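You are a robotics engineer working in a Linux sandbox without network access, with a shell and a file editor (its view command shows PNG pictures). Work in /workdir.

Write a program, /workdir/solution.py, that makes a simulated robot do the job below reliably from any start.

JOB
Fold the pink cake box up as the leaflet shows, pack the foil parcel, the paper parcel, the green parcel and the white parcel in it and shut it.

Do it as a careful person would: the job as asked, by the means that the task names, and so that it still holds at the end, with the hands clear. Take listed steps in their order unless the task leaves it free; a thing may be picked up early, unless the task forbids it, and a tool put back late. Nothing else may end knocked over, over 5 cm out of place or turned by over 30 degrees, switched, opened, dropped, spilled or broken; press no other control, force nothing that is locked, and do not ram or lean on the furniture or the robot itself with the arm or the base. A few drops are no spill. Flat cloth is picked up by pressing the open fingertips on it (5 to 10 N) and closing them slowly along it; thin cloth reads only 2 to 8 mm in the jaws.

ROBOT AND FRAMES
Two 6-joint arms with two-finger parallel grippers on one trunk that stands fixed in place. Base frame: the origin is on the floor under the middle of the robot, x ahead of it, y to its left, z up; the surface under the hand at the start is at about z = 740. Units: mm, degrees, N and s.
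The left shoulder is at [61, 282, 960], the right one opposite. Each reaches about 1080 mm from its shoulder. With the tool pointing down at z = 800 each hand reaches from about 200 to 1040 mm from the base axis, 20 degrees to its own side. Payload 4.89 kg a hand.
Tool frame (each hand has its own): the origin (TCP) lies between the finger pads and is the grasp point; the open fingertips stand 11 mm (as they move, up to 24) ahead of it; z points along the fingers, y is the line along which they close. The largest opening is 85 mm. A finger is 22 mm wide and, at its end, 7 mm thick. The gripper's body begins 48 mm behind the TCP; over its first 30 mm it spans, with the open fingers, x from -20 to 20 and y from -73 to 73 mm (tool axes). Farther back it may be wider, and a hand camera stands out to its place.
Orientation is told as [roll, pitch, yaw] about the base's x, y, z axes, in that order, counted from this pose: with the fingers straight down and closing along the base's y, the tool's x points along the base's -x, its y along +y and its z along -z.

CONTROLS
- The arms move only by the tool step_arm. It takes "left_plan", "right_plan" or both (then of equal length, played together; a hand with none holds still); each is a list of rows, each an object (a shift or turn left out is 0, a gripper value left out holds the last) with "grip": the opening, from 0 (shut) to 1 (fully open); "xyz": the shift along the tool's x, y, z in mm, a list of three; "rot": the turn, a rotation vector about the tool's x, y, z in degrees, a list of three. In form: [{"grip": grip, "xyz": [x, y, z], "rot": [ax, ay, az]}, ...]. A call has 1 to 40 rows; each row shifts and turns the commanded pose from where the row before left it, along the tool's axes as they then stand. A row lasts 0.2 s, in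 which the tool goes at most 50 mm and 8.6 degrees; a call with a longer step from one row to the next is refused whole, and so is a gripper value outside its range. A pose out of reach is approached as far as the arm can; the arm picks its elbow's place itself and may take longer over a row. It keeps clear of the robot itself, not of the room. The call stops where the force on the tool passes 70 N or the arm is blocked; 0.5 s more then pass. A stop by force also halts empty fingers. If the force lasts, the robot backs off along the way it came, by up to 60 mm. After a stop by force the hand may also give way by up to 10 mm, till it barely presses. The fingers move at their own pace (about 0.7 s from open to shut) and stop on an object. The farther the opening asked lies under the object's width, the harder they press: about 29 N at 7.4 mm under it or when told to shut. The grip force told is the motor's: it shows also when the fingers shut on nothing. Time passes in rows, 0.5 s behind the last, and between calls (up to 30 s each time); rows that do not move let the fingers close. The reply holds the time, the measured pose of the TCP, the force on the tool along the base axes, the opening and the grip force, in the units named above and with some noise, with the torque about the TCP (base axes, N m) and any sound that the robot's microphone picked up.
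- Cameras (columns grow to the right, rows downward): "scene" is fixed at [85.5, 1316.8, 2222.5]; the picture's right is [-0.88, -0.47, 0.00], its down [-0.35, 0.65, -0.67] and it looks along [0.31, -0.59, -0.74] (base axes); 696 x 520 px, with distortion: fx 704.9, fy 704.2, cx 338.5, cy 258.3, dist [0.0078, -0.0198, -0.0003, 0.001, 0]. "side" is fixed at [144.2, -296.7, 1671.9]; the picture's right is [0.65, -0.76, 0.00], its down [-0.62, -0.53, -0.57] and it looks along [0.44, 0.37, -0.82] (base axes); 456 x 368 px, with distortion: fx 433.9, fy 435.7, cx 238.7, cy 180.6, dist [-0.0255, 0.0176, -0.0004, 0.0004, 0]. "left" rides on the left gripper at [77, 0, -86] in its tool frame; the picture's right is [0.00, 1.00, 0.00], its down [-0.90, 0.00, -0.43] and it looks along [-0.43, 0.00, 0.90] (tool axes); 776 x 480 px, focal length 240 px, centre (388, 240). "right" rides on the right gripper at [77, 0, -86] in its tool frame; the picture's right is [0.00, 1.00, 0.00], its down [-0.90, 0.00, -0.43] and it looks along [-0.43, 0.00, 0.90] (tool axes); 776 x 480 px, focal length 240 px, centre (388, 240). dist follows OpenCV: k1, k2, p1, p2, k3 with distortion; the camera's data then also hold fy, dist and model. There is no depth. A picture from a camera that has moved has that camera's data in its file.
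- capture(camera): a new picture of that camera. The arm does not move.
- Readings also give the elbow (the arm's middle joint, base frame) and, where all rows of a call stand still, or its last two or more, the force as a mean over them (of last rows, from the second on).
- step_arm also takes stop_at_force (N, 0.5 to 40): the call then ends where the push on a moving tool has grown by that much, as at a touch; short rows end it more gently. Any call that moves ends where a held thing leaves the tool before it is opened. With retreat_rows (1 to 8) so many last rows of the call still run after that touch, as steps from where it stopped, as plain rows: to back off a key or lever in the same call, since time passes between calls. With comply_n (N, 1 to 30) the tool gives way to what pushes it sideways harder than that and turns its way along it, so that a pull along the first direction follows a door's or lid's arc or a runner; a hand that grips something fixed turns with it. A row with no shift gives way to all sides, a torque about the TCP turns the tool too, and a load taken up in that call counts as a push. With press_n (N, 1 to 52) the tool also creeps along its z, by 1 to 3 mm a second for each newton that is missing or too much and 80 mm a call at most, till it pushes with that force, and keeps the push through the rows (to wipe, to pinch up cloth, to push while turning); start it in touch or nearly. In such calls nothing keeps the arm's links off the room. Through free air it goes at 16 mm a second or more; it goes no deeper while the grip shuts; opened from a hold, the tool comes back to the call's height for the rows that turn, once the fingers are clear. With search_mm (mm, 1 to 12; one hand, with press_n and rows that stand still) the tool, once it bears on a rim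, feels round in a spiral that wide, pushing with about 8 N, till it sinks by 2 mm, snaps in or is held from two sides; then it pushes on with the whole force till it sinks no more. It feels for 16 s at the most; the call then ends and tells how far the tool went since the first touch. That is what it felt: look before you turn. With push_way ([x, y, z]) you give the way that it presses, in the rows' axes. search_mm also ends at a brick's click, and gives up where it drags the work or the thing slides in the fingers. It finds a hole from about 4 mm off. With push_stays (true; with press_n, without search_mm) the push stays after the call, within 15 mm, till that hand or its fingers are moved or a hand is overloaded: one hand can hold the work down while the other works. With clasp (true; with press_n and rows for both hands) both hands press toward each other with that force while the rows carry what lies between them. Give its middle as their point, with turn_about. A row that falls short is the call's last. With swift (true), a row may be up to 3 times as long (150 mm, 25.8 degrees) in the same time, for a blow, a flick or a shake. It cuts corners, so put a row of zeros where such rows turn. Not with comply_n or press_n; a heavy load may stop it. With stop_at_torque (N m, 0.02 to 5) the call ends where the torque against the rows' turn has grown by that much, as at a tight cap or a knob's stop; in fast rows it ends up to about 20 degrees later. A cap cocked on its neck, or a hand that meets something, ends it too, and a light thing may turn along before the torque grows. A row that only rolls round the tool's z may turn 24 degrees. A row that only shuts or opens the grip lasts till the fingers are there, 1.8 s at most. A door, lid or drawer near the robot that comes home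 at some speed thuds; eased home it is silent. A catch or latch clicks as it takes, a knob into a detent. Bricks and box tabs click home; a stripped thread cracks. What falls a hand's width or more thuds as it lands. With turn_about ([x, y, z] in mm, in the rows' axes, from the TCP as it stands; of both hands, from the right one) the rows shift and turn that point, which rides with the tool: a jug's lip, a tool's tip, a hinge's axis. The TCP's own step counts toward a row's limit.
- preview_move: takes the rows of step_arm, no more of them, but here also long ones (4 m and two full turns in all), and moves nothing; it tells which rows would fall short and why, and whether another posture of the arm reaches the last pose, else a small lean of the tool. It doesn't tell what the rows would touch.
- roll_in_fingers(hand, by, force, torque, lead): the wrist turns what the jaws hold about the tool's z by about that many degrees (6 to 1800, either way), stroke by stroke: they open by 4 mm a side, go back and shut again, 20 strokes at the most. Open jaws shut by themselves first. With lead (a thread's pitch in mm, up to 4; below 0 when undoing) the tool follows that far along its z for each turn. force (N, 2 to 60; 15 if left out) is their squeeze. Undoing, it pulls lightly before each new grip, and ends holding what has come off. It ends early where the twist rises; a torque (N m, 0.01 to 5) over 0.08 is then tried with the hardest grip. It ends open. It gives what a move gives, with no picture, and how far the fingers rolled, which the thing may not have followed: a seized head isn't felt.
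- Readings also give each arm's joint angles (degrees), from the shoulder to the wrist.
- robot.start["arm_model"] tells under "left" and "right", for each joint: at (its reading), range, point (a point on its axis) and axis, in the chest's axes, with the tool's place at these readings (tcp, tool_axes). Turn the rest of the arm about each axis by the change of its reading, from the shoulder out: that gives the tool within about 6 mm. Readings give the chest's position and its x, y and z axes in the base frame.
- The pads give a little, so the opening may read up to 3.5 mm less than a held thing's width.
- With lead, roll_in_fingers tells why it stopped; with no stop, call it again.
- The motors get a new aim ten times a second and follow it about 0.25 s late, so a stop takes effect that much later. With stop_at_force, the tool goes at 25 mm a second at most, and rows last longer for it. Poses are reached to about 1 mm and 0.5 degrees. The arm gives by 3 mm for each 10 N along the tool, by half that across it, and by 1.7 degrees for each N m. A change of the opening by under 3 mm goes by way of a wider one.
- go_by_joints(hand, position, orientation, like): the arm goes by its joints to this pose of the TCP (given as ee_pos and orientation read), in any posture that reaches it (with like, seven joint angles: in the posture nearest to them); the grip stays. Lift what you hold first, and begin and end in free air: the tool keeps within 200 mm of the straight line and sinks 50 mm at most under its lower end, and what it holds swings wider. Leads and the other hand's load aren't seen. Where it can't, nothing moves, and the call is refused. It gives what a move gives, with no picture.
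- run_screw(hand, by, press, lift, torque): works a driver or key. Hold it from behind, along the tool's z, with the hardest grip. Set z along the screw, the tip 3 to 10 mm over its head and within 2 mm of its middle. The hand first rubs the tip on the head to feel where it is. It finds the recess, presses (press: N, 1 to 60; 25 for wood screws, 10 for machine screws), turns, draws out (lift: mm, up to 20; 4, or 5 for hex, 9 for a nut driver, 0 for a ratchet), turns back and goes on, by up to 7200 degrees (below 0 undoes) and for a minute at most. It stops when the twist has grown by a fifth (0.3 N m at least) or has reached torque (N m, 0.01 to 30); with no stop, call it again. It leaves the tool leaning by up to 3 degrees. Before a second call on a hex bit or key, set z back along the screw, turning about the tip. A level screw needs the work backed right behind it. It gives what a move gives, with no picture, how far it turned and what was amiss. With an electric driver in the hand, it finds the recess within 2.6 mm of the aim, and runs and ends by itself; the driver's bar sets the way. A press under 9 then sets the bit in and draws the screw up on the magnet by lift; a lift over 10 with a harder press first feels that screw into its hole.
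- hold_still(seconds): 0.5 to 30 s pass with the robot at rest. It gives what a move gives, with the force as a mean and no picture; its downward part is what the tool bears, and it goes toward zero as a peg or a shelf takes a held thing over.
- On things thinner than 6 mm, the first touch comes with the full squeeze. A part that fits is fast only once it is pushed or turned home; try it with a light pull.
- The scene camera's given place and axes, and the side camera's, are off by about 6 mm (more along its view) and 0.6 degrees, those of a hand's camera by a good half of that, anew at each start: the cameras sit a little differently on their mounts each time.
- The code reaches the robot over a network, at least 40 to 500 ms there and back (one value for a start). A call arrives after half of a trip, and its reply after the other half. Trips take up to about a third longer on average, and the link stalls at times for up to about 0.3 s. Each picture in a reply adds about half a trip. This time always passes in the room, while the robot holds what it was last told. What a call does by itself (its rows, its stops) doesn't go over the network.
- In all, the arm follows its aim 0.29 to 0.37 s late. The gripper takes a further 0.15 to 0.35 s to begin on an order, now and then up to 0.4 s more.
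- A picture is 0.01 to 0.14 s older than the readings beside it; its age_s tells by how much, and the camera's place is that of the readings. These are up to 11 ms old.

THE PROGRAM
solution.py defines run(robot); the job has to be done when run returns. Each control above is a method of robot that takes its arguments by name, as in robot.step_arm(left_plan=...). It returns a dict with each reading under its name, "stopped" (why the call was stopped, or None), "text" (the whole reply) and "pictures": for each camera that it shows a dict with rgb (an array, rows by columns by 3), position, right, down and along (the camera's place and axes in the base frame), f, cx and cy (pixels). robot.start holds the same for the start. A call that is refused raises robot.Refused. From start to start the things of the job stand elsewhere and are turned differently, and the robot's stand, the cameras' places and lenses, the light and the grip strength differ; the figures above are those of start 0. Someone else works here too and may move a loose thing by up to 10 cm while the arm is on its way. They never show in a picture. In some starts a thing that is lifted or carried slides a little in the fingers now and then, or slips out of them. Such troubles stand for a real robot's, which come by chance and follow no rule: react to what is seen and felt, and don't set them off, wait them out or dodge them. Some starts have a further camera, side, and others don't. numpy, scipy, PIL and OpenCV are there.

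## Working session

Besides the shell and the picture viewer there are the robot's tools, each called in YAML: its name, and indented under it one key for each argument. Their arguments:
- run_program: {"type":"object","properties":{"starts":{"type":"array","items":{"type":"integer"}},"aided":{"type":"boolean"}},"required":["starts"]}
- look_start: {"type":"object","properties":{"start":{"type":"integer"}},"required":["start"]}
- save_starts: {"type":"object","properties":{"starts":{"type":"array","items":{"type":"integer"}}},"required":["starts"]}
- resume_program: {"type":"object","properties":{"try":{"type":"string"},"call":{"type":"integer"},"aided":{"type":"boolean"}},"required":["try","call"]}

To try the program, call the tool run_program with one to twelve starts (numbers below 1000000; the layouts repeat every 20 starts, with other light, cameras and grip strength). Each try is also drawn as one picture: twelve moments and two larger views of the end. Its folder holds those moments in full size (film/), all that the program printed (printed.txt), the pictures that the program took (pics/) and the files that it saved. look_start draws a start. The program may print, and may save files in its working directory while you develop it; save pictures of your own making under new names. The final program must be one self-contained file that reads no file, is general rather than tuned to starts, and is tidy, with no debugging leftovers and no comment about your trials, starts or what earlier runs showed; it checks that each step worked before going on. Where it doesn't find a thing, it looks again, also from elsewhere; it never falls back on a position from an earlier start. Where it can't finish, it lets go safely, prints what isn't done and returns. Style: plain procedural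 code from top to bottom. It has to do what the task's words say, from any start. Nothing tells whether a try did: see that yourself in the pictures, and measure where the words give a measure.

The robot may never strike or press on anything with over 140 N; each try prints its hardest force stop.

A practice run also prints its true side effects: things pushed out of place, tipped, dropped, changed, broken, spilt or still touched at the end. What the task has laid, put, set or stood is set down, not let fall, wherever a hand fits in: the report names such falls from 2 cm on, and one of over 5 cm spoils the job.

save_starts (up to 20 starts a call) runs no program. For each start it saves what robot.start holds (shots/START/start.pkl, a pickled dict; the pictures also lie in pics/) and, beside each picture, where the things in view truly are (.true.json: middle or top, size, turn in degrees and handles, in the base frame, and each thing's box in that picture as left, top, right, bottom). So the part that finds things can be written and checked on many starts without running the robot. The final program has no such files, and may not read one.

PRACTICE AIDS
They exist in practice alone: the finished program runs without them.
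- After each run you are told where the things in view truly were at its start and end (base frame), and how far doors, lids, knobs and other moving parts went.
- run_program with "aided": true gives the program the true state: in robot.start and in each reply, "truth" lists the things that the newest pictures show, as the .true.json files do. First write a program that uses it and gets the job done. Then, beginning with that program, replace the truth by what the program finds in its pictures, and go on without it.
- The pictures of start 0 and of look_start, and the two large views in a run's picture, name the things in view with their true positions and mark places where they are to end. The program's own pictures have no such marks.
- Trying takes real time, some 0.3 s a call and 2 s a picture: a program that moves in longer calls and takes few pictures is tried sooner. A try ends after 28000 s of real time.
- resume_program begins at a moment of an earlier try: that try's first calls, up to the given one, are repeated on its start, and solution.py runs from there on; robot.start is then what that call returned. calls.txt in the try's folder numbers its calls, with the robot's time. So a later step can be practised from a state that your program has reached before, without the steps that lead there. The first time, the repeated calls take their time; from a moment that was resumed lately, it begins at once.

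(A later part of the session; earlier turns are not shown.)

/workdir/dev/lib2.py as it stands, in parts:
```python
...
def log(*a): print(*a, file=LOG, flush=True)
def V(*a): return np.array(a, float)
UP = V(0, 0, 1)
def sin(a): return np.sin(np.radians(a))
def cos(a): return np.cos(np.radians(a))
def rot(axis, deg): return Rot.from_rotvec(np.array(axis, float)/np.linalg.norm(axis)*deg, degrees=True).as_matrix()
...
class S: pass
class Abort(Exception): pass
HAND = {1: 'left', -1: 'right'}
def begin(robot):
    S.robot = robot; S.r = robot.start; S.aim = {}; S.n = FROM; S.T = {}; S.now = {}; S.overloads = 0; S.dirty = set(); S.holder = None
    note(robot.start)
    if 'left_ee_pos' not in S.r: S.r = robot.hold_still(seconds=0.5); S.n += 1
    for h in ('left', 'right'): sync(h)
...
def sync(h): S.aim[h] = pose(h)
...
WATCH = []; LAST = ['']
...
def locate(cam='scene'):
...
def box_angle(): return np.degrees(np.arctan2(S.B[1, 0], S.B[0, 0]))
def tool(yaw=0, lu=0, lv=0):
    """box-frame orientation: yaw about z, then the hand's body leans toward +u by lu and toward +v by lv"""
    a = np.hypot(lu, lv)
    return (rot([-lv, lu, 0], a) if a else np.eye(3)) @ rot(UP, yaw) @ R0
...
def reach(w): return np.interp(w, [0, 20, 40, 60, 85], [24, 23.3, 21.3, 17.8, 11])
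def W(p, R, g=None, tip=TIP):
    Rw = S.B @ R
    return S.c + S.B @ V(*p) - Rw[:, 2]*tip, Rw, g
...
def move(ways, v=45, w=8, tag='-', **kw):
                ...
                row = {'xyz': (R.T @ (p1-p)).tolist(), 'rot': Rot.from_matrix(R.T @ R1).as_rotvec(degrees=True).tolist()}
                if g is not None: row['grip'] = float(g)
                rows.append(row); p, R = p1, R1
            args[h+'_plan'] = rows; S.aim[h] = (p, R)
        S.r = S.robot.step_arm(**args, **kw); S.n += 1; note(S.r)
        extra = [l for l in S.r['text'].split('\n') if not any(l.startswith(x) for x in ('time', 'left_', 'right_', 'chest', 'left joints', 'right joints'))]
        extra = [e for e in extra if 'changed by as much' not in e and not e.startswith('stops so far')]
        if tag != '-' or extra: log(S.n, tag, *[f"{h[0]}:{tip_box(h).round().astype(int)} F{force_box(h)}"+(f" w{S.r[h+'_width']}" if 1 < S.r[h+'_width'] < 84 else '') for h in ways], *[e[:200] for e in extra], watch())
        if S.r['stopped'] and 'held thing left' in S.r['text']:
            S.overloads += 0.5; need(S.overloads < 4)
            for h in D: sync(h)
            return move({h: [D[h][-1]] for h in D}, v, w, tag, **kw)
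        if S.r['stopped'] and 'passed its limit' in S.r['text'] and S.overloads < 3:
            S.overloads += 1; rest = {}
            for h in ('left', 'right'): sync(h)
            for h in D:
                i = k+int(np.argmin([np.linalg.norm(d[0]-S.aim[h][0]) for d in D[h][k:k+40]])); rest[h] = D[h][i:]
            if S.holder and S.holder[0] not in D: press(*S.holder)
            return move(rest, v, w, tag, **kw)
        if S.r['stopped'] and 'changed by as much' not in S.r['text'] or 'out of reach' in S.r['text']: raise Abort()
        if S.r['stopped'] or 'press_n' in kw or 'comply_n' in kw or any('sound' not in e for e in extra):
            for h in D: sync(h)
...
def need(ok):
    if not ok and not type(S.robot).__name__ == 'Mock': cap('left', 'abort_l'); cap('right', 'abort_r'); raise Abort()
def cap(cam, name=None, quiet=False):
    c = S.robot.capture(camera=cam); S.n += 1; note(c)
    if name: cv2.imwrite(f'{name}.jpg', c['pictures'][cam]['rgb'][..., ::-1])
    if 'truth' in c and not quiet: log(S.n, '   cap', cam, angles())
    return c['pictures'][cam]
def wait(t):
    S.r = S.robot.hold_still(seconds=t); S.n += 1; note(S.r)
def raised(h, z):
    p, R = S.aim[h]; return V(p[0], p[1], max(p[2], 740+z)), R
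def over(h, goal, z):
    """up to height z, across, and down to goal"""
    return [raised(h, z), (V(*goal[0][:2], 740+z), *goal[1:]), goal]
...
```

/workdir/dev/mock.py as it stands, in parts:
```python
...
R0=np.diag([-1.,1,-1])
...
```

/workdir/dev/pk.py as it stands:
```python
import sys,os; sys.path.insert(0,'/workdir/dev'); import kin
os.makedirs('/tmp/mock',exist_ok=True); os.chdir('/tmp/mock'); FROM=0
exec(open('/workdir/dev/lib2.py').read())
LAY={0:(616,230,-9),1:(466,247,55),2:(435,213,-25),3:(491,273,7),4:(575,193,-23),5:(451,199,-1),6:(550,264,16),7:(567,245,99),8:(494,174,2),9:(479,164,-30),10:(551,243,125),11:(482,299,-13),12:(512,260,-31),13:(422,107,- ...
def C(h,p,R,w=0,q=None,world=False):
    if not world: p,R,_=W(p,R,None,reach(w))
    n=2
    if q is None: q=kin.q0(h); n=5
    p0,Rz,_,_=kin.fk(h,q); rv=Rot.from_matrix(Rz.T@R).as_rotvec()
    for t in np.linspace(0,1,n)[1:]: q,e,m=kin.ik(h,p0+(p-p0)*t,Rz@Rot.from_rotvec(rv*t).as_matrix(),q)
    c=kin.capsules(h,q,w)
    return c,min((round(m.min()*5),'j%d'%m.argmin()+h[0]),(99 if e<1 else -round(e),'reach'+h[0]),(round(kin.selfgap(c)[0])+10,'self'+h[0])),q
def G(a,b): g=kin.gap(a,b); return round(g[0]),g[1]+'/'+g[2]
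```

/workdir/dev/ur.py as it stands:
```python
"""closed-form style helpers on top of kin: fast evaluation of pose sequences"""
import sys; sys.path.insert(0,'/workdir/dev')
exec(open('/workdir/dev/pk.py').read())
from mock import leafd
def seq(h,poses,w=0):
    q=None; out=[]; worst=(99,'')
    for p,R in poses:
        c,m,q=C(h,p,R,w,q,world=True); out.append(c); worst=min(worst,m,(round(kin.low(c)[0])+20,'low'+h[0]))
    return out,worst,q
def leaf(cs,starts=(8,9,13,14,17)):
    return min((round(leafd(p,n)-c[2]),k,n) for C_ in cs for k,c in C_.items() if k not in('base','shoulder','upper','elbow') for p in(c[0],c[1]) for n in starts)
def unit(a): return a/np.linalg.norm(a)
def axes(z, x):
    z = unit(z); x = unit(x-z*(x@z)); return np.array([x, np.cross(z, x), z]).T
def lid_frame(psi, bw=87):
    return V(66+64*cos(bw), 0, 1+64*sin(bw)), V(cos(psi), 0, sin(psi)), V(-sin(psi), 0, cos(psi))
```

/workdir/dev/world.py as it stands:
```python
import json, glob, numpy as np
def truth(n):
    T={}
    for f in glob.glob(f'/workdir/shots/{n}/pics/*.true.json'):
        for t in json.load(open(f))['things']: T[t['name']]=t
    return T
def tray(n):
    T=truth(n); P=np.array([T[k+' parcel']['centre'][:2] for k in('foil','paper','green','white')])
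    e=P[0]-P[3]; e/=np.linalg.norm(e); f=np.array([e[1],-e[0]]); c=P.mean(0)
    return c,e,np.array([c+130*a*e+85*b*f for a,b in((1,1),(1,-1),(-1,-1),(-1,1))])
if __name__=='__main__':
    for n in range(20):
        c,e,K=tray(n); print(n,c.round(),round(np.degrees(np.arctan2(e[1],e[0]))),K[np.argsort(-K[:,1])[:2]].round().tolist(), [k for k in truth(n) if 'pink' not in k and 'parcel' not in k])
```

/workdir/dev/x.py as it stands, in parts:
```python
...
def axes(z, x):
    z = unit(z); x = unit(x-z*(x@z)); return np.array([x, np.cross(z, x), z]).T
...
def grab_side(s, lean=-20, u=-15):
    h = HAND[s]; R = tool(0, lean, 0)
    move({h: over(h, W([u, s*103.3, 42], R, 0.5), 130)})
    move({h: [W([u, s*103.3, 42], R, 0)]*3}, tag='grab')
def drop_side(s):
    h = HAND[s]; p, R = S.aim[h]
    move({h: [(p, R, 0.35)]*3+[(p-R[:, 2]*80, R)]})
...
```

```bash
cd /workdir; python3 -c "
import cv2,numpy as np
d='runs/033_start18/'
a=[cv2.imread(d+k+'.jpg') for k in 'ac']; f=cv2.imread(d+'film.png')
cv2.imwrite('pics/t.png',np.vstack([np.hstack(a)[:,:1552],cv2.resize(f[600:],(1552,485))]))"
```

```text
(no output)
```

View /workdir/pics/t.png

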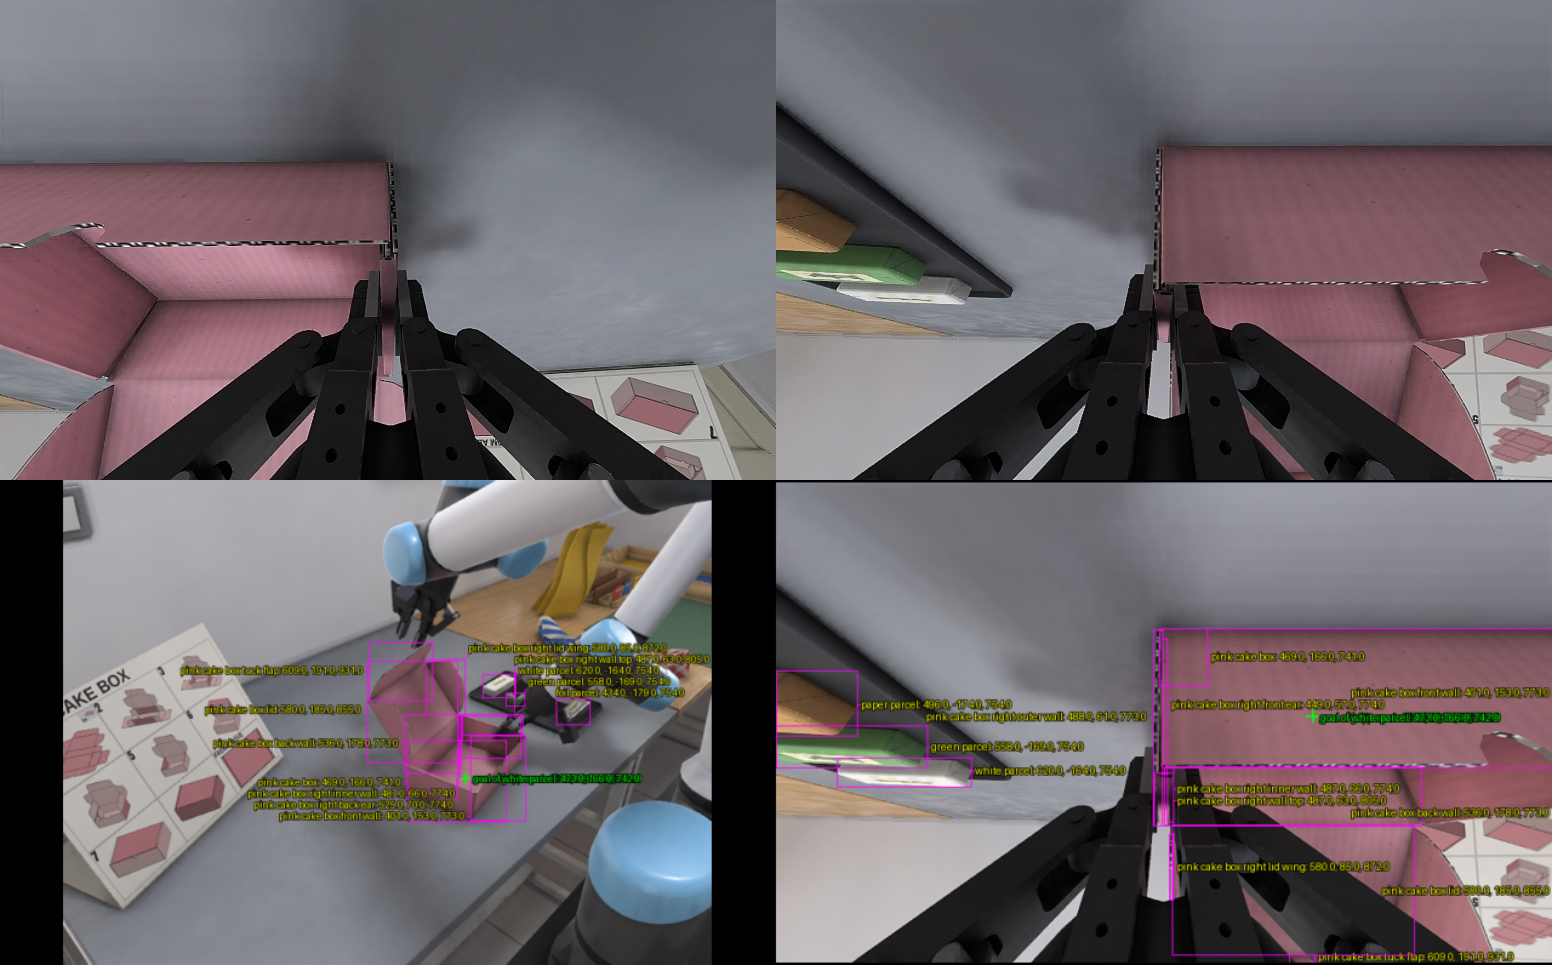

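```bash
cd /workdir; cat >> dev/x.py <<'EOF'
def parcels(): return ' '.join(f"{k[0]}{(S.B.T@(V(*S.now[k+' parcel']['centre'])-S.c)).round().astype(int)}{(S.now[k+' parcel']['yaw']-box_angle()+90)%180-90:.0f}" for k in ('foil', 'paper', 'green', 'white') if k+' parcel' in S.now)
def pack(name, v):
    h = 'right'; t = S.T[name+' parcel']; WATCH[:] = []; w = t['size'][1]
    yaw = (t['yaw']+60) % 180-60; R = rot(UP, yaw)@R0; c = V(*t['centre'][:2], 744+4+22)
    move({h: over(h, (c, R, 54/85), 150)})
    move({h: [(c, R, (w-5)/85)]*4}, tag='grip'); f0 = S.r['right_wrist_force'][2]
    move({h: [(c+UP*40, R)]}, v=10); wait(1); log('   weight', S.r['right_wrist_force'], S.r['right_grasp_force'])
    move({h: over(h, W([4, v, 14], tool(0), None, 22), 115)}, v=30)
    move({h: [W([4, v, 0], tool(0), None, 22)]}, v=1.5, stop_at_force=3, tag='down')
    move({h: [(*S.aim[h], (w+5)/85)]*3}, tag='open')
    move({h: [raised(h, 115)]}, v=20); log('   ', parcels())
def spread():
    h = 'right'
    move({h: over(h, W([4, 0, 6], tool(0), 0), 115)}, v=25)
    move({h: [W([4, 0, 6], tool(0), w/85, reach(w)) for w in range(5, 86, 5)]}, tag='spread')
    move({h: [W([4, 0, 12], tool(0), 0.9, 14), raised(h, 115)]}, v=20); log('   ', parcels())
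def nudge(v0, v1):
    h = 'right'
    move({h: over(h, W([4, v0, 6], tool(0), 0), 60)}, v=25)
    move({h: [W([4, v1, 6], tool(0))]}, v=3, tag='nudge')
    move({h: [W([4, v1-4, 10], tool(0)), raised(h, 115)]}, v=20); log('   ', parcels())
def packall():
    pack('foil', 35); pack('paper', -35); spread(); pack('green', 10); nudge(-25, 8); pack('white', -17)
EOF
./B 194 "set_box((469,165.5),10.2); note(dict(truth=[dict(name=k+' parcel',centre=c,yaw=y,size=[90,w,20]) for k,c,y,w in (('foil',[434,-179,754],-87,36),('paper',[496,-174,754],-88,36),('green',[558,-169,754],-89,34),('white',[620,-164,754],-90,34))])); drop_side(-1); park('left'); packall(); move({'right':[W([30,0,200],tool(0,25,0),1)]}); cap('right','a'); log(parcels()); locate()"; BOX=469,165,10 python3 dev/mock.py 18
```

```text
mock ok
```

resume_program:
  try: "033_start18"
  call: 194
  aided: true

```text
start 18: the program ran to its end; ended at 755 s after 23 calls; force stops 4, the hardest at 98 N; side effects: cake box right roll is still touched; picture: runs/034_start18/film.png
truly, at the start (base frame, mm): pink cake box middle [545.0, 197.0, 741.0], turned 0.0 degrees; foil parcel middle [434.0, -179.0, 754.0], turned -87.0 degrees; pink cake box inside top [545.0, 201.0, 742.0], turned 0.0 degrees; paper parcel middle [496.0, -174.0, 754.0], turned -88.0 degrees; green parcel middle [558.0, -169.0, 754.0], turned -89.0 degrees; white parcel middle [620.0, -164.0, 754.0], turned -90.0 degrees; pink cake box right outer wall middle [683.0, 196.0, 741.0], turned to 0.0 degrees (shut 90.0, open 0.0); pink cake box right wall top middle [718.0, 196.0, 741.0], turned to 0.0 degrees (shut 90.0, open 0.0); pink cake box right back ear middle [679.0, 292.0, 741.0], turned to 0.0 degrees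 (shut 90.0, open 0.0); pink cake box right inner wall middle [751.0, 196.0, 741.0], turned to 0.0 degrees (shut 90.0, open 0.0); pink cake box right front ear middle [678.0, 99.0, 741.0], turned to -0.0 degrees (shut 90.0, open 0.0); serving tray middle [527.0, -172.0, 745.0], turned -88.0 degrees; pink cake box back wall middle [546.0, 295.0, 741.0], turned to -0.0 degrees (shut 90.0, open 0.0); pink cake box front wall middle [545.0, 99.0, 741.0], turned to 0.0 degrees (shut 90.0, open 0.0); pink cake box right lid wing middle [668.0, 393.0, 741.0], turned to 0.0 degrees (shut 90.0, open 0.0); pink cake box lid middle [546.0, 391.0, 741.0], turned to 0.0 degrees (shut 90.0, open 0.0)
truly, at the end (base frame, mm): pink cake box middle [494.0, 277.0, 741.0], turned -91.0 degrees; foil parcel middle [495.0, 307.0, 752.0], turned -179.0 degrees; pink cake box inside top [498.0, 277.0, 742.0], turned -91.0 degrees; paper parcel middle [496.0, -173.0, 754.0], turned -88.0 degrees; green parcel middle [558.0, -169.0, 754.0], turned -89.0 degrees; white parcel middle [620.0, -164.0, 754.0], turned -90.0 degrees; pink cake box right wall top middle [492.0, 174.0, 805.0], turned to 92.5 degrees (shut 90.0, open 0.0); pink cake box right outer wall middle [492.0, 171.0, 773.0], turned to 90.4 degrees (shut 90.0, open 0.0); pink cake box right front ear middle [453.0, 174.0, 774.0], turned to 90.8 degrees (shut 90.0, open 0.0); pink cake box right inner wall middle [492.0, 176.0, 773.0], turned to 86.8 degrees (shut 90.0, open 0.0); pink cake box right back ear middle [531.0, 173.0, 774.0], turned to 90.6 degrees (shut 90.0, open 0.0); pink cake box right lid wing middle [587.0, 176.0, 872.0], turned to 87.3 degrees (shut 90.0, open 0.0); pink cake box front wall middle [426.0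, 278.0, 773.0], turned to 85.0 degrees (shut 90.0, open 0.0); pink cake box back wall middle [563.0, 275.0, 773.0], turned to 85.5 degrees (shut 90.0, open 0.0); pink cake box lid middle [606.0, 274.0, 855.0], turned to -34.7 degrees (shut 90.0, open 0.0); pink cake box left wall top middle [497.0, 380.0, 805.0], turned to 89.3 degrees (shut 90.0, open 0.0)
truly, parts that move: pink cake box right outer wall turns from 90 (shut) to 0 (open) degrees: 0 at the start, 0 to 90.5 on the way, 90.4 at the end; pink cake box right wall top turns from 90 (shut) to 0 (open) degrees: 0 at the start, 0 to 92.5 on the way, 92.5 at the end; pink cake box right back ear turns from 90 (shut) to 0 (open) degrees: 0 at the start, 0 to 90.9 on the way, 90.6 at the end; pink cake box right inner wall turns from 90 (shut) to 0 (open) degrees: 0 at the start, 0 to 93.5 on the way, 86.8 at the end; pink cake box right front ear turns from 90 (shut) to 0 (open) degrees: -0 at the start, -0 to 90.9 on the way, 90.8 at the end; pink cake box back wall turns from 90 (shut) to 0 (open) degrees: -0 at the start, -0 to 85.5 on the way, 85.5 at the end; pink cake box front wall turns from 90 (shut) to 0 (open) degrees: 0 at the start, 0 to 85 on the way, 85 at the end; pink cake box right lid wing turns from 90 (shut) to 0 (open) degrees: 0 at the start, 0 to 147 on the way, 87.3 at the end
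```

```bash
cd /workdir; ./L
```

```text
/workdir/runs/034_start18/
198 grip r:[-95 -332 9] F[-0.5 0.2 -0.1] w35.9 box469,166,741 10 t0
 weight [-0.1, -0.1, -1.5] 12.4
202 down r:[4 35 7] F[0.1 -0. -0.6] w35.9 
203 open r:[5 36 8] F[-0.1 0.2 -0.8] w41.1 
 f[3 35 12]-0 p[-34 -339 14]82 g[28 -345 14]81 w[90 -351 14]80
206 grip r:[-35 -340 10] F[-0.6 0.7 -0.1] w35.9 
 weight [0.3, 0.8, -0.6] 14.6
209 - r:[-22 -246 91] F[0.2 -2.9 0.2] w33.4 stopped in row 8 (right hand): the held thing left the tool;  
211 down r:[2 -36 26] F[0. 0.1 -0.3] w30.7 box490,269,741 -1 t0
212 open r:[2 -36 27] F[-0.3 0.1 -0.2] w40.7 box490,272,741 -1 t0
 f[45 132 12]-9 p[-33 -338 14]82 g[28 -345 14]81 w[90 -351 14]80
214 - r:[8 2 66] F[-0.6 -0.4 4. ] stopped in row 7 (right hand): the force on the tool passed its limit at 75 N (the readings are from after the stop);  box492,274,741 -1 t0
215 - r:[6 2 65] F[-1.5 -1.4 6. ] stopped in row 4 (right hand): the force on the tool passed its limit at 80 N (the readings are from after the stop);  box492,275,741 -1 t0
216 - r:[8 3 65] F[1.4 -0.5 8. ] stopped in row 4 (right hand): the force on the tool passed its limit at 98 N (the readings are from after the stop);  box494,277,741 -1 t0
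217 - r:[5 3 65] F[-1.4 -1.1 5.2] stopped in row 4 (right hand): the force on the tool passed its limit at 81 N (the readings are from after the stop);  
ABORT [-42.1, -11.4, 0.0, 110.8, 99.2, 90.1, -42.3] [44.2, 40.0, 0.0, 83.7, 125.4, 90.0, 34.1]
```

```bash
cd /workdir; python3 - <<'EOF'
s=open('dev/lib2.py').read()
s=s.replace("""        if S.r['stopped'] and 'held thing left' in S.r['text']:
            S.overloads += 0.5; need(S.overloads < 4)
            for h in D: sync(h)
            return move({h: [D[h][-1]] for h in D}, v, w, tag, **kw)
        if S.r['stopped'] and 'passed its limit' in S.r['text'] and S.overloads < 3:
            S.overloads += 1; rest = {}""","""        if S.r['stopped'] and 'held thing left' in S.r['text'] and S.carrying:
            for h in D: sync(h)
            S.carrying = False; raise Lost()
        if S.r['stopped'] and ('passed its limit' in S.r['text'] or 'held thing left' in S.r['text']) and S.overloads < 3:
            S.overloads += 1 if 'passed its limit' in S.r['text'] else 0.3; rest = {}""")
s=s.replace("class Abort(Exception): pass","class Abort(Exception): pass\nclass Lost(Exception): pass").replace("S.holder = None\n    note","S.holder = None; S.carrying = False\n    note")
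open('dev/lib2.py','w').write(s)
s=open('dev/x.py').read()
s=s.replace("def pack(name, v):","""def pack(name, v):
    for k in range(3):
        try: return pack1(name, v)
        except Lost: move({'right': [(*raised('right', 150), 1)]}); cap('right'); log('   lost', parcels())
def pack1(name, v):""").replace("f0 = S.r['right_wrist_force'][2]","S.carrying = True").replace("    move({h: [(*S.aim[h], (w+5)/85)]*3}, tag='open')","    S.carrying = False; move({h: [(*S.aim[h], (w+5)/85)]*3}, tag='open')")
open('dev/x.py','w').write(s)
EOF
./B 194 "set_box((469,165.5),10.2); note(dict(truth=[dict(name=k+' parcel',centre=c,yaw=y,size=[90,w,20]) for k,c,y,w in (('foil',[434,-179,754],-87,36),('paper',[496,-174,754],-88,36),('green',[558,-169,754],-89,34),('white',[620,-164,754],-90,34))])); drop_side(-1); park('left'); packall(); move({'right':[W([30,0,200],tool(0,25,0),1)]}); cap('right','a'); log(parcels()); locate()"; BOX=469,165,10 python3 dev/mock.py 18
```

```text
mock ok
```

resume_program:
  try: "033_start18"
  call: 194
  aided: true

```text
start 18: the program ran to its end; ended at 809 s after 43 calls; force stops 0; side effects: none; picture: runs/035_start18/film.png
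truly, at the start (base frame, mm): pink cake box middle [545.0, 197.0, 741.0], turned 0.0 degrees; foil parcel middle [434.0, -179.0, 754.0], turned -87.0 degrees; pink cake box inside top [545.0, 201.0, 742.0], turned 0.0 degrees; paper parcel middle [496.0, -174.0, 754.0], turned -88.0 degrees; green parcel middle [558.0, -169.0, 754.0], turned -89.0 degrees; white parcel middle [620.0, -164.0, 754.0], turned -90.0 degrees; pink cake box right outer wall middle [683.0, 196.0, 741.0], turned to 0.0 degrees (shut 90.0, open 0.0); pink cake box right wall top middle [718.0, 196.0, 741.0], turned to 0.0 degrees (shut 90.0, open 0.0); pink cake box right back ear middle [679.0, 292.0, 741.0], turned to 0.0 degrees (shut 90.0, open 0.0); pink cake box right inner wall middle [751.0, 196.0, 741.0], turned to 0.0 degrees (shut 90.0, open 0.0); pink cake box right front ear middle [678.0, 99.0, 741.0], turned to -0.0 degrees (shut 90.0, open 0.0); serving tray middle [527.0, -172.0, 745.0], turned -88.0 degrees; pink cake box back wall middle [546.0, 295.0, 741.0], turned to -0.0 degrees (shut 90.0, open 0.0); pink cake box front wall middle [545.0, 99.0, 741.0], turned to 0.0 degrees (shut 90.0, open 0.0); pink cake box right lid wing middle [668.0, 393.0, 741.0], turned to 0.0 degrees (shut 90.0, open 0.0); pink cake box lid middle [546.0, 391.0, 741.0], turned to 0.0 degrees (shut 90.0, open 0.0)
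truly, at the end (base frame, mm): pink cake box middle [458.0, 195.0, 741.0], turned -74.0 degrees; foil parcel middle [441.0, 266.0, 752.0], turned -163.0 degrees; pink cake box inside top [462.0, 196.0, 742.0], turned -74.0 degrees; paper parcel middle [484.0, 126.0, 752.0], turned -165.0 degrees; green parcel middle [451.0, 231.0, 752.0], turned -163.0 degrees; white parcel middle [477.0, 159.0, 759.0], turned -165.0 degrees; pink cake box tuck flap middle [594.0, 234.0, 931.0], turned to 63.7 degrees (shut 90.0, open 0.0); pink cake box right lid wing middle [577.0, 127.0, 872.0], turned to 87.9 degrees (shut 90.0, open 0.0); pink cake box lid middle [566.0, 226.0, 855.0], turned to -34.9 degrees (shut 90.0, open 0.0); pink cake box left lid wing middle [522.0, 317.0, 872.0], turned to 84.9 degrees (shut 90.0, open 0.0); pink cake box right wall top middle [487.0, 95.0, 805.0], turned to 86.1 degrees (shut 90.0, open 0.0); pink cake box back wall middle [524.0, 214.0, 773.0], turned to 85.5 degrees (shut 90.0, open 0.0); pink cake box right back ear middle [524.0, 106.0, 774.0], turned to 89.5 degrees (shut 90.0, open 0.0); pink cake box right inner wall middle [486.0, 98.0, 774.0], turned to 93.2 degrees (shut 90.0, open 0.0); pink cake box right outer wall middle [488.0, 93.0, 773.0], turned to 89.6 degrees (shut 90.0, open 0.0); pink cake box left wall top middle [429.0, 295.0, 805.0], turned to 89.3 degrees (shut 90.0, open 0.0)
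truly, parts that move: pink cake box right outer wall turns from 90 (shut) to 0 (open) degrees: 0 at the start, 0 to 89.6 on the way, 89.6 at the end; pink cake box right wall top turns from 90 (shut) to 0 (open) degrees: 0 at the start, 0 to 87.3 on the way, 86.1 at the end; pink cake box right back ear turns from 90 (shut) to 0 (open) degrees: 0 at the start, 0 to 89.6 on the way, 89.5 at the end; pink cake box right inner wall turns from 90 (shut) to 0 (open) degrees: 0 at the start, 0 to 93.2 on the way, 93.2 at the end; pink cake box right front ear turns from 90 (shut) to 0 (open) degrees: -0 at the start, -0 to 89.6 on the way, 89.5 at the end; pink cake box back wall turns from 90 (shut) to 0 (open) degrees: -0 at the start, -0 to 85.5 on the way, 85.5 at the end; pink cake box front wall turns from 90 (shut) to 0 (open) degrees: 0 at the start, 0 to 84.9 on the way, 84.9 at the end; pink cake box right lid wing turns from 90 (shut) to 0 (open) degrees: 0 at the start, 0 to 87.9 on the way, 87.9 at the end
```

```bash
cd /workdir; ./L
```

```text
/workdir/runs/035_start18/
198 grip r:[-96 -333 10] F[0.8 -0.6 0.2] w36.1 box469,166,741 10 t0
 weight [0.4, 0.9, -0.3] 12.1
202 down r:[5 35 7] F[-0.3 -0.2 0. ] w36.1 
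203 open r:[5 35 8] F[-0.6 -0.3 -0.6] w41.2 
 f[4 35 12]-0 p[-34 -339 14]82 g[28 -345 14]81 w[90 -351 14]80
206 grip r:[-35 -341 11] F[-0.3 -0.1 0.6] w35.9 
 weight [-0.4, 0.2, -1.6] 14.1
210 down r:[5 -35 11] F[0.5 -0.8 0.1] w35.9 
211 open r:[5 -35 12] F[0.3 -0.4 0.5] w41.3 
 f[4 35 12]-0 p[6 -34 12]-0 g[28 -345 14]81 w[90 -351 14]80
214 spread r:[3 -1 5] F[-0.2 0.1 -0.2] 
 f[3 73 12]1 p[6 -75 12]-0 g[28 -345 14]81 w[90 -351 14]80
217 grip r:[26 -346 7] F[-0.5 -0.5 -0.6] w33.9 
 weight [0.2, 0.3, 0.1] 12.5
221 down r:[3 10 5] F[0. -0.5 0.7] w33.9 box470,166,741 11 t0
222 open r:[3 10 6] F[-0.4 -0.3 0.3] w39.3 
 f[4 73 12]1 p[7 -75 12]-0 g[5 10 12]-0 w[90 -351 14]80
225 nudge r:[4 8 7] F[-0.6 -0.8 -0.1] 
 f[4 73 12]1 p[7 -75 12]-0 g[4 37 12]2 w[90 -351 14]80
228 grip r:[90 -353 9] F[0.2 -0. 0.7] w34.1 
 weight [0.3, -0.1, -0.9] 12.6
232 down r:[6 -17 24] F[0.2 -0.2 1.3] w34.1 box458,195,741 16 t0
233 open r:[4 -17 24] F[-0.2 -1.7 1. ] w39.2 
 f[-10 104 12]7 p[8 -42 12]5 g[-6 68 12]7 w[7 -8 19]5
236 cap right BW=86 LLW=85 LWT=89 LID=-35 RBE=90 RIW=93 RLW=88 ROW=90 RWT=86 TF=64 box458,195,741 16 t0
f[-10 104 12]7 p[8 -42 12]5 g[-6 68 12]7 w[7 -8 19]5
237 cap scene BW=86 LLW=85 LWT=89 LID=-35 RBE=90 RIW=93 RLW=88 ROW=90 RWT=86 TF=64 box458,195,741 16 t0
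```

```bash
cd /workdir; python3 - <<'EOF'
s=open('dev/x.py').read()
s=s.replace("move({h: over(h, W([4, v, 14], tool(0), None, 22), 115)}, v=30)","move({h: [raised(h, 115), W([-12, -170, 93], tool(0), None, 22), W([-5, v, 93], tool(0), None, 22), W([4, v, 16], tool(0), None, 22)]}, v=30)")
s+='''
def e(a): return V(cos(a), 0, sin(a))
HINGE = V(70.5, 0, 65)
def jaws(A, beta, w, cam=1):
    """the rear finger's inner tip edge at A, the tool's back along beta"""
    return W(A+e(beta+90)*w/2, axes(-e(beta), V(0, cam, 0)), w/85, reach(w))
def on_lid(psi, s): return HINGE+e(psi)*s+e(psi-90)*0.8
def push(psi):
    beta = np.interp(psi, [50, 90, 125, 148], [78, 70, 58, 60]); s = np.interp(psi, [70, 125], [112, 85])
    A = on_lid(psi, s) if psi > beta else on_lid(psi, 131)-e(beta)*18
    return jaws(A+e(beta-90)*8*(1 if psi < 140 else 0.3), beta, 0)
def vblock(psi, phi, r1=45, r2=38):
    A = on_lid(psi, 129.6-r1); B = on_lid(psi, 129.6)+e(psi+phi)*r2+e(psi+phi-90)*0.8; d = B-A
    return jaws(A, np.degrees(np.arctan2(d[2], d[0])) % 360-90, np.linalg.norm(d))
def shut1():
    WATCH[:] = ['lid', 'tuck flap', 'left lid wing', 'right lid wing', 'back wall', 'front wall']; h = 'left'
    grab_side(-1, -35, -22)
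    p = push(51); move({h: over(h, (p[0]+S.B@V(25, 0, 0), p[1], 0), 290)})
    move({h: [push(a) for a in range(51, 106, 6)]}, v=12, tag='lid105')
    move({h: [push(a) for a in (110, 115, 120)]}, v=8, tag='lid120')
    move({h: [push(a) for a in (125, 128)]}, v=8, tag='lid128')
    drop_side(-1); move({'right': [W([-60, -230, 110], tool(0, -20, -20))]}, tag='away')
    move({h: [push(a) for a in (133, 138, 143, 148)]}, v=6, tag='lid148')
    R = tool(-90, 12, -40)
    move({'right': [W([100, -230, 110], R, 0), W([100, -20, 50], R), W([79, 0, 22], R)]}, tag='stop')
def shut2(phi0):
    WATCH[:] = ['lid', 'tuck flap', 'left lid wing', 'right lid wing', 'back wall', 'front wall']; h = 'left'
    A = on_lid(148, 85)
    move({h: [jaws(A, 55, w) for w in range(5, 81, 5)]+[jaws(A, 70, 80), vblock(148, phi0-8)]}, v=8, w=4, tag='vee')
    for psi, phi in ((148, max(75, phi0)), (149, max(phi0, 88)), (151, 103), (155, 103), (160, 100)):
        move({h: [vblock(psi, phi)]*3}, v=3, w=2, tag=f'v{psi},{phi}')
    move({h: [jaws(on_lid(162, 85), 90, 80), jaws(on_lid(172, 85), 90, 80)]}, v=4, w=3, tag='172')
    move({h: [jaws(on_lid(186, 85), 90, 80)]}, v=1, stop_at_force=12, tag='down'); cap('left', 'a'); wait(10)
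    move({h: [raised(h, 95)]}, v=3, tag='up')
    move({h: [raised(h, 200)], 'right': [W([110, -100, 80], S.B.T@S.aim['right'][1]), W([100, -230, 150], tool(0))]}); wait(10); cap('left', 'b'); locate()
'''
open('dev/x.py','w').write(s)
EOF
./B 226 "set_box((470,166),10.6); note(dict(truth=[dict(name='white parcel',centre=[620,-164,754],yaw=-90,size=[90,34,20])])); pack('white',-17); locate(); shut1(); shut2(64)"; BOX=469,165,10 python3 dev/mock.py 18; grep -n "22[4-8]" runs/035_start18/calls.txt
```

```text
call 19 {'gap': (-4, 'body', 'cam')}
call 20 {'gap': (-6, 'body', 'cam')}
mock ok
66:66 225.0 s step_arm
67:67 228.6 s step_arm
224:224 782.3 s step_arm
225:225 785.4 s step_arm
226:226 787.5 s step_arm
227:227 791.1 s step_arm
228:228 793.4 s step_arm
```

```bash
cd /workdir; sed -i 's/R = tool(-90, 12, -40)/R = tool(90, 12, -38)/' dev/x.py; ./B 226 "set_box((470,166),10.6); note(dict(truth=[dict(name='white parcel',centre=[620,-164,754],yaw=-90,size=[90,34,20])])); pack('white',-17); locate(); shut1(); shut2(64)"; BOX=469,165,10 python3 dev/mock.py 18
```

```text
mock ok
```

resume_program:
  try: "035_start18"
  call: 226
  aided: true

```text
start 18: the program ran to its end; ended at 890 s after 35 calls; force stops 0; side effects: none; picture: runs/036_start18/film.png
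truly, at the start (base frame, mm): pink cake box middle [545.0, 197.0, 741.0], turned 0.0 degrees; foil parcel middle [434.0, -179.0, 754.0], turned -87.0 degrees; pink cake box inside top [545.0, 201.0, 742.0], turned 0.0 degrees; paper parcel middle [496.0, -174.0, 754.0], turned -88.0 degrees; green parcel middle [558.0, -169.0, 754.0], turned -89.0 degrees; white parcel middle [620.0, -164.0, 754.0], turned -90.0 degrees; pink cake box right outer wall middle [683.0, 196.0, 741.0], turned to 0.0 degrees (shut 90.0, open 0.0); pink cake box right wall top middle [718.0, 196.0, 741.0], turned to 0.0 degrees (shut 90.0, open 0.0); pink cake box right back ear middle [679.0, 292.0, 741.0], turned to 0.0 degrees (shut 90.0, open 0.0); pink cake box right inner wall middle [751.0, 196.0, 741.0], turned to 0.0 degrees (shut 90.0, open 0.0); pink cake box right front ear middle [678.0, 99.0, 741.0], turned to -0.0 degrees (shut 90.0, open 0.0); serving tray middle [527.0, -172.0, 745.0], turned -88.0 degrees; pink cake box back wall middle [546.0, 295.0, 741.0], turned to -0.0 degrees (shut 90.0, open 0.0); pink cake box front wall middle [545.0, 99.0, 741.0], turned to 0.0 degrees (shut 90.0, open 0.0); pink cake box right lid wing middle [668.0, 393.0, 741.0], turned to 0.0 degrees (shut 90.0, open 0.0); pink cake box lid middle [546.0, 391.0, 741.0], turned to 0.0 degrees (shut 90.0, open 0.0)
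truly, at the end (base frame, mm): pink cake box middle [450.0, 166.0, 741.0], turned -79.0 degrees; foil parcel middle [442.0, 239.0, 752.0], turned -169.0 degrees; pink cake box inside top [453.0, 166.0, 742.0], turned -79.0 degrees; paper parcel middle [470.0, 93.0, 752.0], turned -170.0 degrees; green parcel middle [447.0, 204.0, 752.0], turned -169.0 degrees; white parcel middle [462.0, 150.0, 752.0], turned -170.0 degrees; pink cake box tuck flap middle [385.0, 153.0, 860.0], turned to 70.7 degrees (shut 90.0, open 0.0); pink cake box lid middle [460.0, 168.0, 841.0], turned to 54.8 degrees (shut 90.0, open 0.0); pink cake box right lid wing middle [463.0, 68.0, 822.0], turned to 88.3 degrees (shut 90.0, open 0.0); pink cake box left lid wing middle [427.0, 261.0, 822.0], turned to 88.3 degrees (shut 90.0, open 0.0); pink cake box right wall top middle [469.0, 64.0, 805.0], turned to 84.9 degrees (shut 90.0, open 0.0); pink cake box front wall middle [382.0, 153.0, 773.0], turned to 85.6 degrees (shut 90.0, open 0.0); pink cake box left wall top middle [430.0, 268.0, 805.0], turned to 89.1 degrees (shut 90.0, open 0.0); pink cake box back wall middle [514.0, 178.0, 773.0], turned to 91.2 degrees (shut 90.0, open 0.0); pink cake box right inner wall middle [468.0, 67.0, 774.0], turned to 94.4 degrees (shut 90.0, open 0.0); pink cake box right outer wall middle [469.0, 61.0, 773.0], turned to 89.6 degrees (shut 90.0, open 0.0)
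truly, parts that move: pink cake box right outer wall turns from 90 (shut) to 0 (open) degrees: 0 at the start, 0 to 89.7 on the way, 89.6 at the end; pink cake box right wall top turns from 90 (shut) to 0 (open) degrees: 0 at the start, 0 to 87.3 on the way, 84.9 at the end; pink cake box right back ear turns from 90 (shut) to 0 (open) degrees: 0 at the start, 0 to 89.6 on the way, 89.6 at the end; pink cake box right inner wall turns from 90 (shut) to 0 (open) degrees: 0 at the start, 0 to 94.4 on the way, 94.4 at the end; pink cake box right front ear turns from 90 (shut) to 0 (open) degrees: -0 at the start, -0 to 89.6 on the way, 89.6 at the end; pink cake box back wall turns from 90 (shut) to 0 (open) degrees: -0 at the start, -0 to 91.2 on the way, 91.2 at the end; pink cake box front wall turns from 90 (shut) to 0 (open) degrees: 0 at the start, 0 to 85.6 on the way, 85.6 at the end; pink cake box right lid wing turns from 90 (shut) to 0 (open) degrees: 0 at the start, 0 to 89 on the way, 88.3 at the end
```

```bash
cd /workdir; ./L
```

```text
/workdir/runs/036_start18/
228 grip r:[85 -354 9] F[-0. 0.3 0. ] w34.0 box470,166,741 11 t0
 weight [0.9, 0.3, -1.8] 12.2
232 down r:[5 -18 6] F[-0.4 0.6 -0.1] w34.0 
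233 open r:[5 -18 7] F[0.1 -0.2 0.3] w39.2 
 f[5 73 12]1 p[5 -75 12]-1 g[3 37 12]0 w[8 -18 12]-1
235 cap scene BW=86 FW=85 LWT=89 LID=-35 RBE=90 RFE=90 RIW=93 RLW=88 ROW=90 RWT=86 box470,166,741 11 t0
 located [470. 165.6] 10.9 3
237 grab r:[-23 -102 44] F[0.7 0.6 0. ] w6.8 LID=-35 RLW=88 BW=86 FW=85 box469,167,741 11 t0
239 lid105 l:[53 0 154] F[1. 0. -0.2] LID=19 TF=64 LLW=85 RLW=88 FW=85
240 lid120 l:[35 0 138] F[1.2 -0.8 1.3] LID=32 TF=64 LLW=85 RLW=88 FW=85
241 lid128 l:[28 0 132] F[3.5 0.6 8. ] LID=38 TF=57 LLW=86 RLW=88 FW=85 box468,167,741 11 t0
243 away r:[-60 -231 113] F[0.2 -0.1 0.1] w29.6 LID=36 TF=55 LLW=86 RLW=88 BW=86 box460,167,741 8 t0
244 lid148 l:[1 0 109] F[0.8 1.1 0.7] LID=54 TF=55 LLW=88 RLW=88 BW=87 FW=85 box453,166,741 10 t0
245 stop r:[78 -1 22] F[0.9 -0.7 1. ] LID=53 TF=55 LLW=88 RLW=88 BW=87
246 vee l:[-38 1 117] F[-1.8 -0.8 2.3] w74.9 LID=59 TF=90 LLW=88 RLW=88 BW=87 FW=85 box443,164,741 11 t0
247 v148,75 l:[-35 1 111] F[-1.5 0.9 1.9] w67.6 LID=63 TF=100 LLW=88 RLW=88 BW=87 FW=85 box452,166,741 11 t0
248 v149,88 l:[-33 0 106] F[-3.5 -1.5 1.6] w61.6 LID=66 TF=120 LLW=88 RLW=88 BW=87 FW=85
249 v151,103 l:[-29 1 100] F[-2.2 -0.3 1.2] w53.2 LID=60 TF=127 LLW=88 RLW=88 BW=87 FW=85
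250 v155,103 l:[-31 0 93] F[-0.8 0.1 1. ] w53.2 LID=61 TF=126 LLW=88 RLW=88 BW=87 FW=85
251 v160,100 l:[-34 1 85] F[0.5 -0.7 0.3] w55.7 LID=66 TF=124 LLW=88 RLW=88 BW=87 FW=85 box451,166,741 11 t0
252 172 l:[-54 0 78] F[-0. -0.2 2.7] w80.4 LID=82 TF=70 LLW=89 RLW=89 BW=87 FW=85 box449,166,741 11 t0
253 down l:[-53 0 67] F[-1.1 0.8 7. ] w81.6 LID=85 TF=48 LLW=89 RLW=89 BW=91 FW=86
254 cap left BW=91 FW=86 LLW=89 LWT=89 LID=85 RFE=90 RIW=94 RLW=89 RWT=85 TF=48 box449,166,741 11 t0
256 up l:[-55 0 69] F[-0.8 0.2 1.3] stopped in row 3 (left hand): the held thing left the tool;  LID=84 TF=56 LLW=89 RLW=89 BW=91 FW=86
257 up l:[-52 1 82] F[0.6 -0.3 0.4] w80.4 LID=74 TF=71 LLW=89 RLW=89 BW=91 FW=86 box450,166,741 11 t0
260 cap left BW=91 FW=86 LLW=88 LWT=89 LID=55 RFE=90 RIW=94 RLW=88 RWT=85 TF=71 box450,166,741 11 t0
261 cap scene BW=91 FW=86 LLW=88 LWT=89 LID=55 RFE=90 RIW=94 RLW=88 RWT=85 TF=71 box450,166,741 11 t0
```

```bash
cd /workdir; cat >> dev/x.py <<'EOF'
def shut3():
    WATCH[:] = ['lid', 'tuck flap', 'left lid wing', 'right lid wing', 'back wall', 'front wall']; h = 'left'
    for psi, phi in ((155, 115), (160, 108), (164, 102)):
        move({h: [vblock(psi, phi, 45, 30)]*3}, v=3, w=2, tag=f'v{psi},{phi}')
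    move({h: [jaws(on_lid(165, 85), 90, 80)]*3, }, v=4, w=3, tag='165')
    move({h: [jaws(on_lid(172, 85), 90, 80)]}, v=4, w=3, tag='172')
    move({h: [jaws(on_lid(190, 85), 90, 80)]}, v=1, stop_at_force=15, tag='down'); cap('left', 'a'); wait(10)
    move({h: [raised(h, 95)]}, v=3, tag='up')
    move({h: [raised(h, 200)], 'right': [W([110, -100, 80], S.B.T@S.aim['right'][1]), W([100, -230, 150], tool(0))]}); cap('left'); wait(20); cap('left', 'b'); locate()
EOF
./B 251 "set_box((451,166),11); shut3()"
```

```text
(no output)
```

resume_program:
  try: "036_start18"
  call: 251
  aided: true

```text
start 18: the program ran to its end; ended at 908 s after 14 calls; force stops 0; side effects: none; picture: runs/037_start18/film.png
truly, at the start (base frame, mm): pink cake box middle [545.0, 197.0, 741.0], turned 0.0 degrees; foil parcel middle [434.0, -179.0, 754.0], turned -87.0 degrees; pink cake box inside top [545.0, 201.0, 742.0], turned 0.0 degrees; paper parcel middle [496.0, -174.0, 754.0], turned -88.0 degrees; green parcel middle [558.0, -169.0, 754.0], turned -89.0 degrees; white parcel middle [620.0, -164.0, 754.0], turned -90.0 degrees; pink cake box right outer wall middle [683.0, 196.0, 741.0], turned to 0.0 degrees (shut 90.0, open 0.0); pink cake box right wall top middle [718.0, 196.0, 741.0], turned to 0.0 degrees (shut 90.0, open 0.0); pink cake box right back ear middle [679.0, 292.0, 741.0], turned to 0.0 degrees (shut 90.0, open 0.0); pink cake box right inner wall middle [751.0, 196.0, 741.0], turned to 0.0 degrees (shut 90.0, open 0.0); pink cake box right front ear middle [678.0, 99.0, 741.0], turned to -0.0 degrees (shut 90.0, open 0.0); serving tray middle [527.0, -172.0, 745.0], turned -88.0 degrees; pink cake box back wall middle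 [546.0, 295.0, 741.0], turned to -0.0 degrees (shut 90.0, open 0.0); pink cake box front wall middle [545.0, 99.0, 741.0], turned to 0.0 degrees (shut 90.0, open 0.0); pink cake box right lid wing middle [668.0, 393.0, 741.0], turned to 0.0 degrees (shut 90.0, open 0.0); pink cake box lid middle [546.0, 391.0, 741.0], turned to 0.0 degrees (shut 90.0, open 0.0)
truly, at the end (base frame, mm): pink cake box middle [440.0, 168.0, 741.0], turned -79.0 degrees; pink cake box inside top [444.0, 169.0, 742.0], turned -79.0 degrees; paper parcel middle [461.0, 95.0, 752.0], turned -169.0 degrees; green parcel middle [439.0, 207.0, 752.0], turned -169.0 degrees; white parcel middle [454.0, 153.0, 752.0], turned -170.0 degrees; pink cake box tuck flap middle [371.0, 155.0, 860.0], turned to 62.5 degrees (shut 90.0, open 0.0); pink cake box lid middle [449.0, 170.0, 840.0], turned to 56.4 degrees (shut 90.0, open 0.0); pink cake box right lid wing middle [453.0, 71.0, 820.0], turned to 88.3 degrees (shut 90.0, open 0.0); pink cake box left lid wing middle [416.0, 264.0, 820.0], turned to 88.3 degrees (shut 90.0, open 0.0); pink cake box front wall middle [372.0, 155.0, 773.0], turned to 85.6 degrees (shut 90.0, open 0.0); pink cake box right wall top middle [459.0, 66.0, 805.0], turned to 85.1 degrees (shut 90.0, open 0.0); pink cake box left wall top middle [420.0, 270.0, 805.0], turned to 89.1 degrees (shut 90.0, open 0.0); pink cake box right inner wall middle [459.0, 69.0, 774.0], turned to 94.3 degrees (shut 90.0, open 0.0); pink cake box back wall middle [504.0, 181.0, 773.0], turned to 91.2 degrees (shut 90.0, open 0.0); pink cake box left front ear middle [382.0, 263.0, 774.0], turned to 89.6 degrees (shut 90.0, open 0.0); pink cake box right outer wall middle [460.0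, 64.0, 773.0], turned to 89.6 degrees (shut 90.0, open 0.0)
truly, parts that move: pink cake box right outer wall turns from 90 (shut) to 0 (open) degrees: 0 at the start, 0 to 89.6 on the way, 89.6 at the end; pink cake box right wall top turns from 90 (shut) to 0 (open) degrees: 0 at the start, 0 to 86.4 on the way, 85.1 at the end; pink cake box right back ear turns from 90 (shut) to 0 (open) degrees: 0 at the start, 0 to 89.6 on the way, 89.6 at the end; pink cake box right inner wall turns from 90 (shut) to 0 (open) degrees: 0 at the start, 0 to 94.3 on the way, 94.3 at the end; pink cake box right front ear turns from 90 (shut) to 0 (open) degrees: -0 at the start, -0 to 89.6 on the way, 89.6 at the end; pink cake box back wall turns from 90 (shut) to 0 (open) degrees: -0 at the start, -0 to 91.2 on the way, 91.2 at the end; pink cake box front wall turns from 90 (shut) to 0 (open) degrees: 0 at the start, 0 to 85.6 on the way, 85.6 at the end; pink cake box right lid wing turns from 90 (shut) to 0 (open) degrees: 0 at the start, 0 to 89 on the way, 88.3 at the end
```

```bash
cd /workdir; ./L
```

```text
/workdir/runs/037_start18/
252 v155,115 l:[-25 0 95] F[0.9 -0.6 -0.1] w43.1 LID=61 TF=135 LLW=88 RLW=88 BW=89 FW=85 box440,169,741 11 t0
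253 v160,108 l:[-31 0 88] F[-0. -0.1 0.8] w48.2 LID=66 TF=126 LLW=88 RLW=88 BW=90 FW=85 box442,169,741 11 t0
254 v164,102 l:[-33 0 81] F[-0.1 1.5 1.2] w50.4 LID=71 TF=122 LLW=89 RLW=89 BW=90 FW=85
255 165 l:[-50 0 88] F[0.5 0.2 1.8] w80.9 LID=72 TF=78 LLW=89 RLW=89 BW=90 FW=85 box441,169,741 11 t0
256 172 l:[-52 -1 77] F[-0.9 -1.1 2.1] w80.5 LID=81 TF=70 LLW=89 RLW=89 BW=90 FW=85
257 down l:[-48 -1 65] F[1.3 1.9 8.1] w80.8 LID=86 TF=39 LLW=89 RLW=89 BW=91 FW=86 box440,168,741 11 t0
258 cap left BW=91 FW=86 LLW=89 LID=86 RBE=90 RFE=90 RIW=94 RLW=89 RWT=85 TF=39 box440,168,741 11 t0
260 up l:[-49 -1 80] F[0. -0.5 1.4] w80.9 LID=74 TF=62 LLW=89 RLW=89 BW=91 FW=86
262 cap left BW=91 FW=86 LLW=88 LWT=89 LID=56 RFE=90 RIW=94 RLW=88 RWT=85 TF=62 box440,168,741 11 t0
264 cap left BW=91 FW=86 LLW=88 LWT=89 LID=56 RFE=90 RIW=94 RLW=88 RWT=85 TF=62 box440,168,741 11 t0
265 cap scene BW=91 FW=86 LLW=88 LWT=89 LID=56 RFE=90 RIW=94 RLW=88 RWT=85 TF=62 box440,168,741 11 t0
```

```bash
cd /workdir; python3 -c "
import cv2,numpy as np,glob
d='runs/037_start18/'
f=[cv2.imread(p) for p in sorted(glob.glob(d+'film/*'))]; print(f[0].shape, sorted(glob.glob(d+'film/*')))
a=[cv2.imread(d+k+'.jpg') for k in 'ab']
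c=[cv2.resize(x[200:400,250:450],(388,388),interpolation=cv2.INTER_CUBIC) for x in f[:8]]
cv2.imwrite('pics/t.png',np.vstack([np.hstack(a),np.hstack(c[:4]),np.hstack(c[4:])]))"
```

```text
(400, 640, 3) ['runs/037_start18/film/00_784s.png', 'runs/037_start18/film/01_784s.png', 'runs/037_start18/film/02_826s.png', 'runs/037_start18/film/03_826s.png', 'runs/037_start18/film/04_826s.png', 'runs/037_start18/film/05_879s.png', 'runs/037_start18/film/06_879s.png', 'runs/037_start18/film/07_908s.png', 'runs/037_start18/film/08_908s.png', 'runs/037_start18/film/09_908s.png', 'runs/037_start18/film/10_908s.png', 'runs/037_start18/film/11_908s.png']
```

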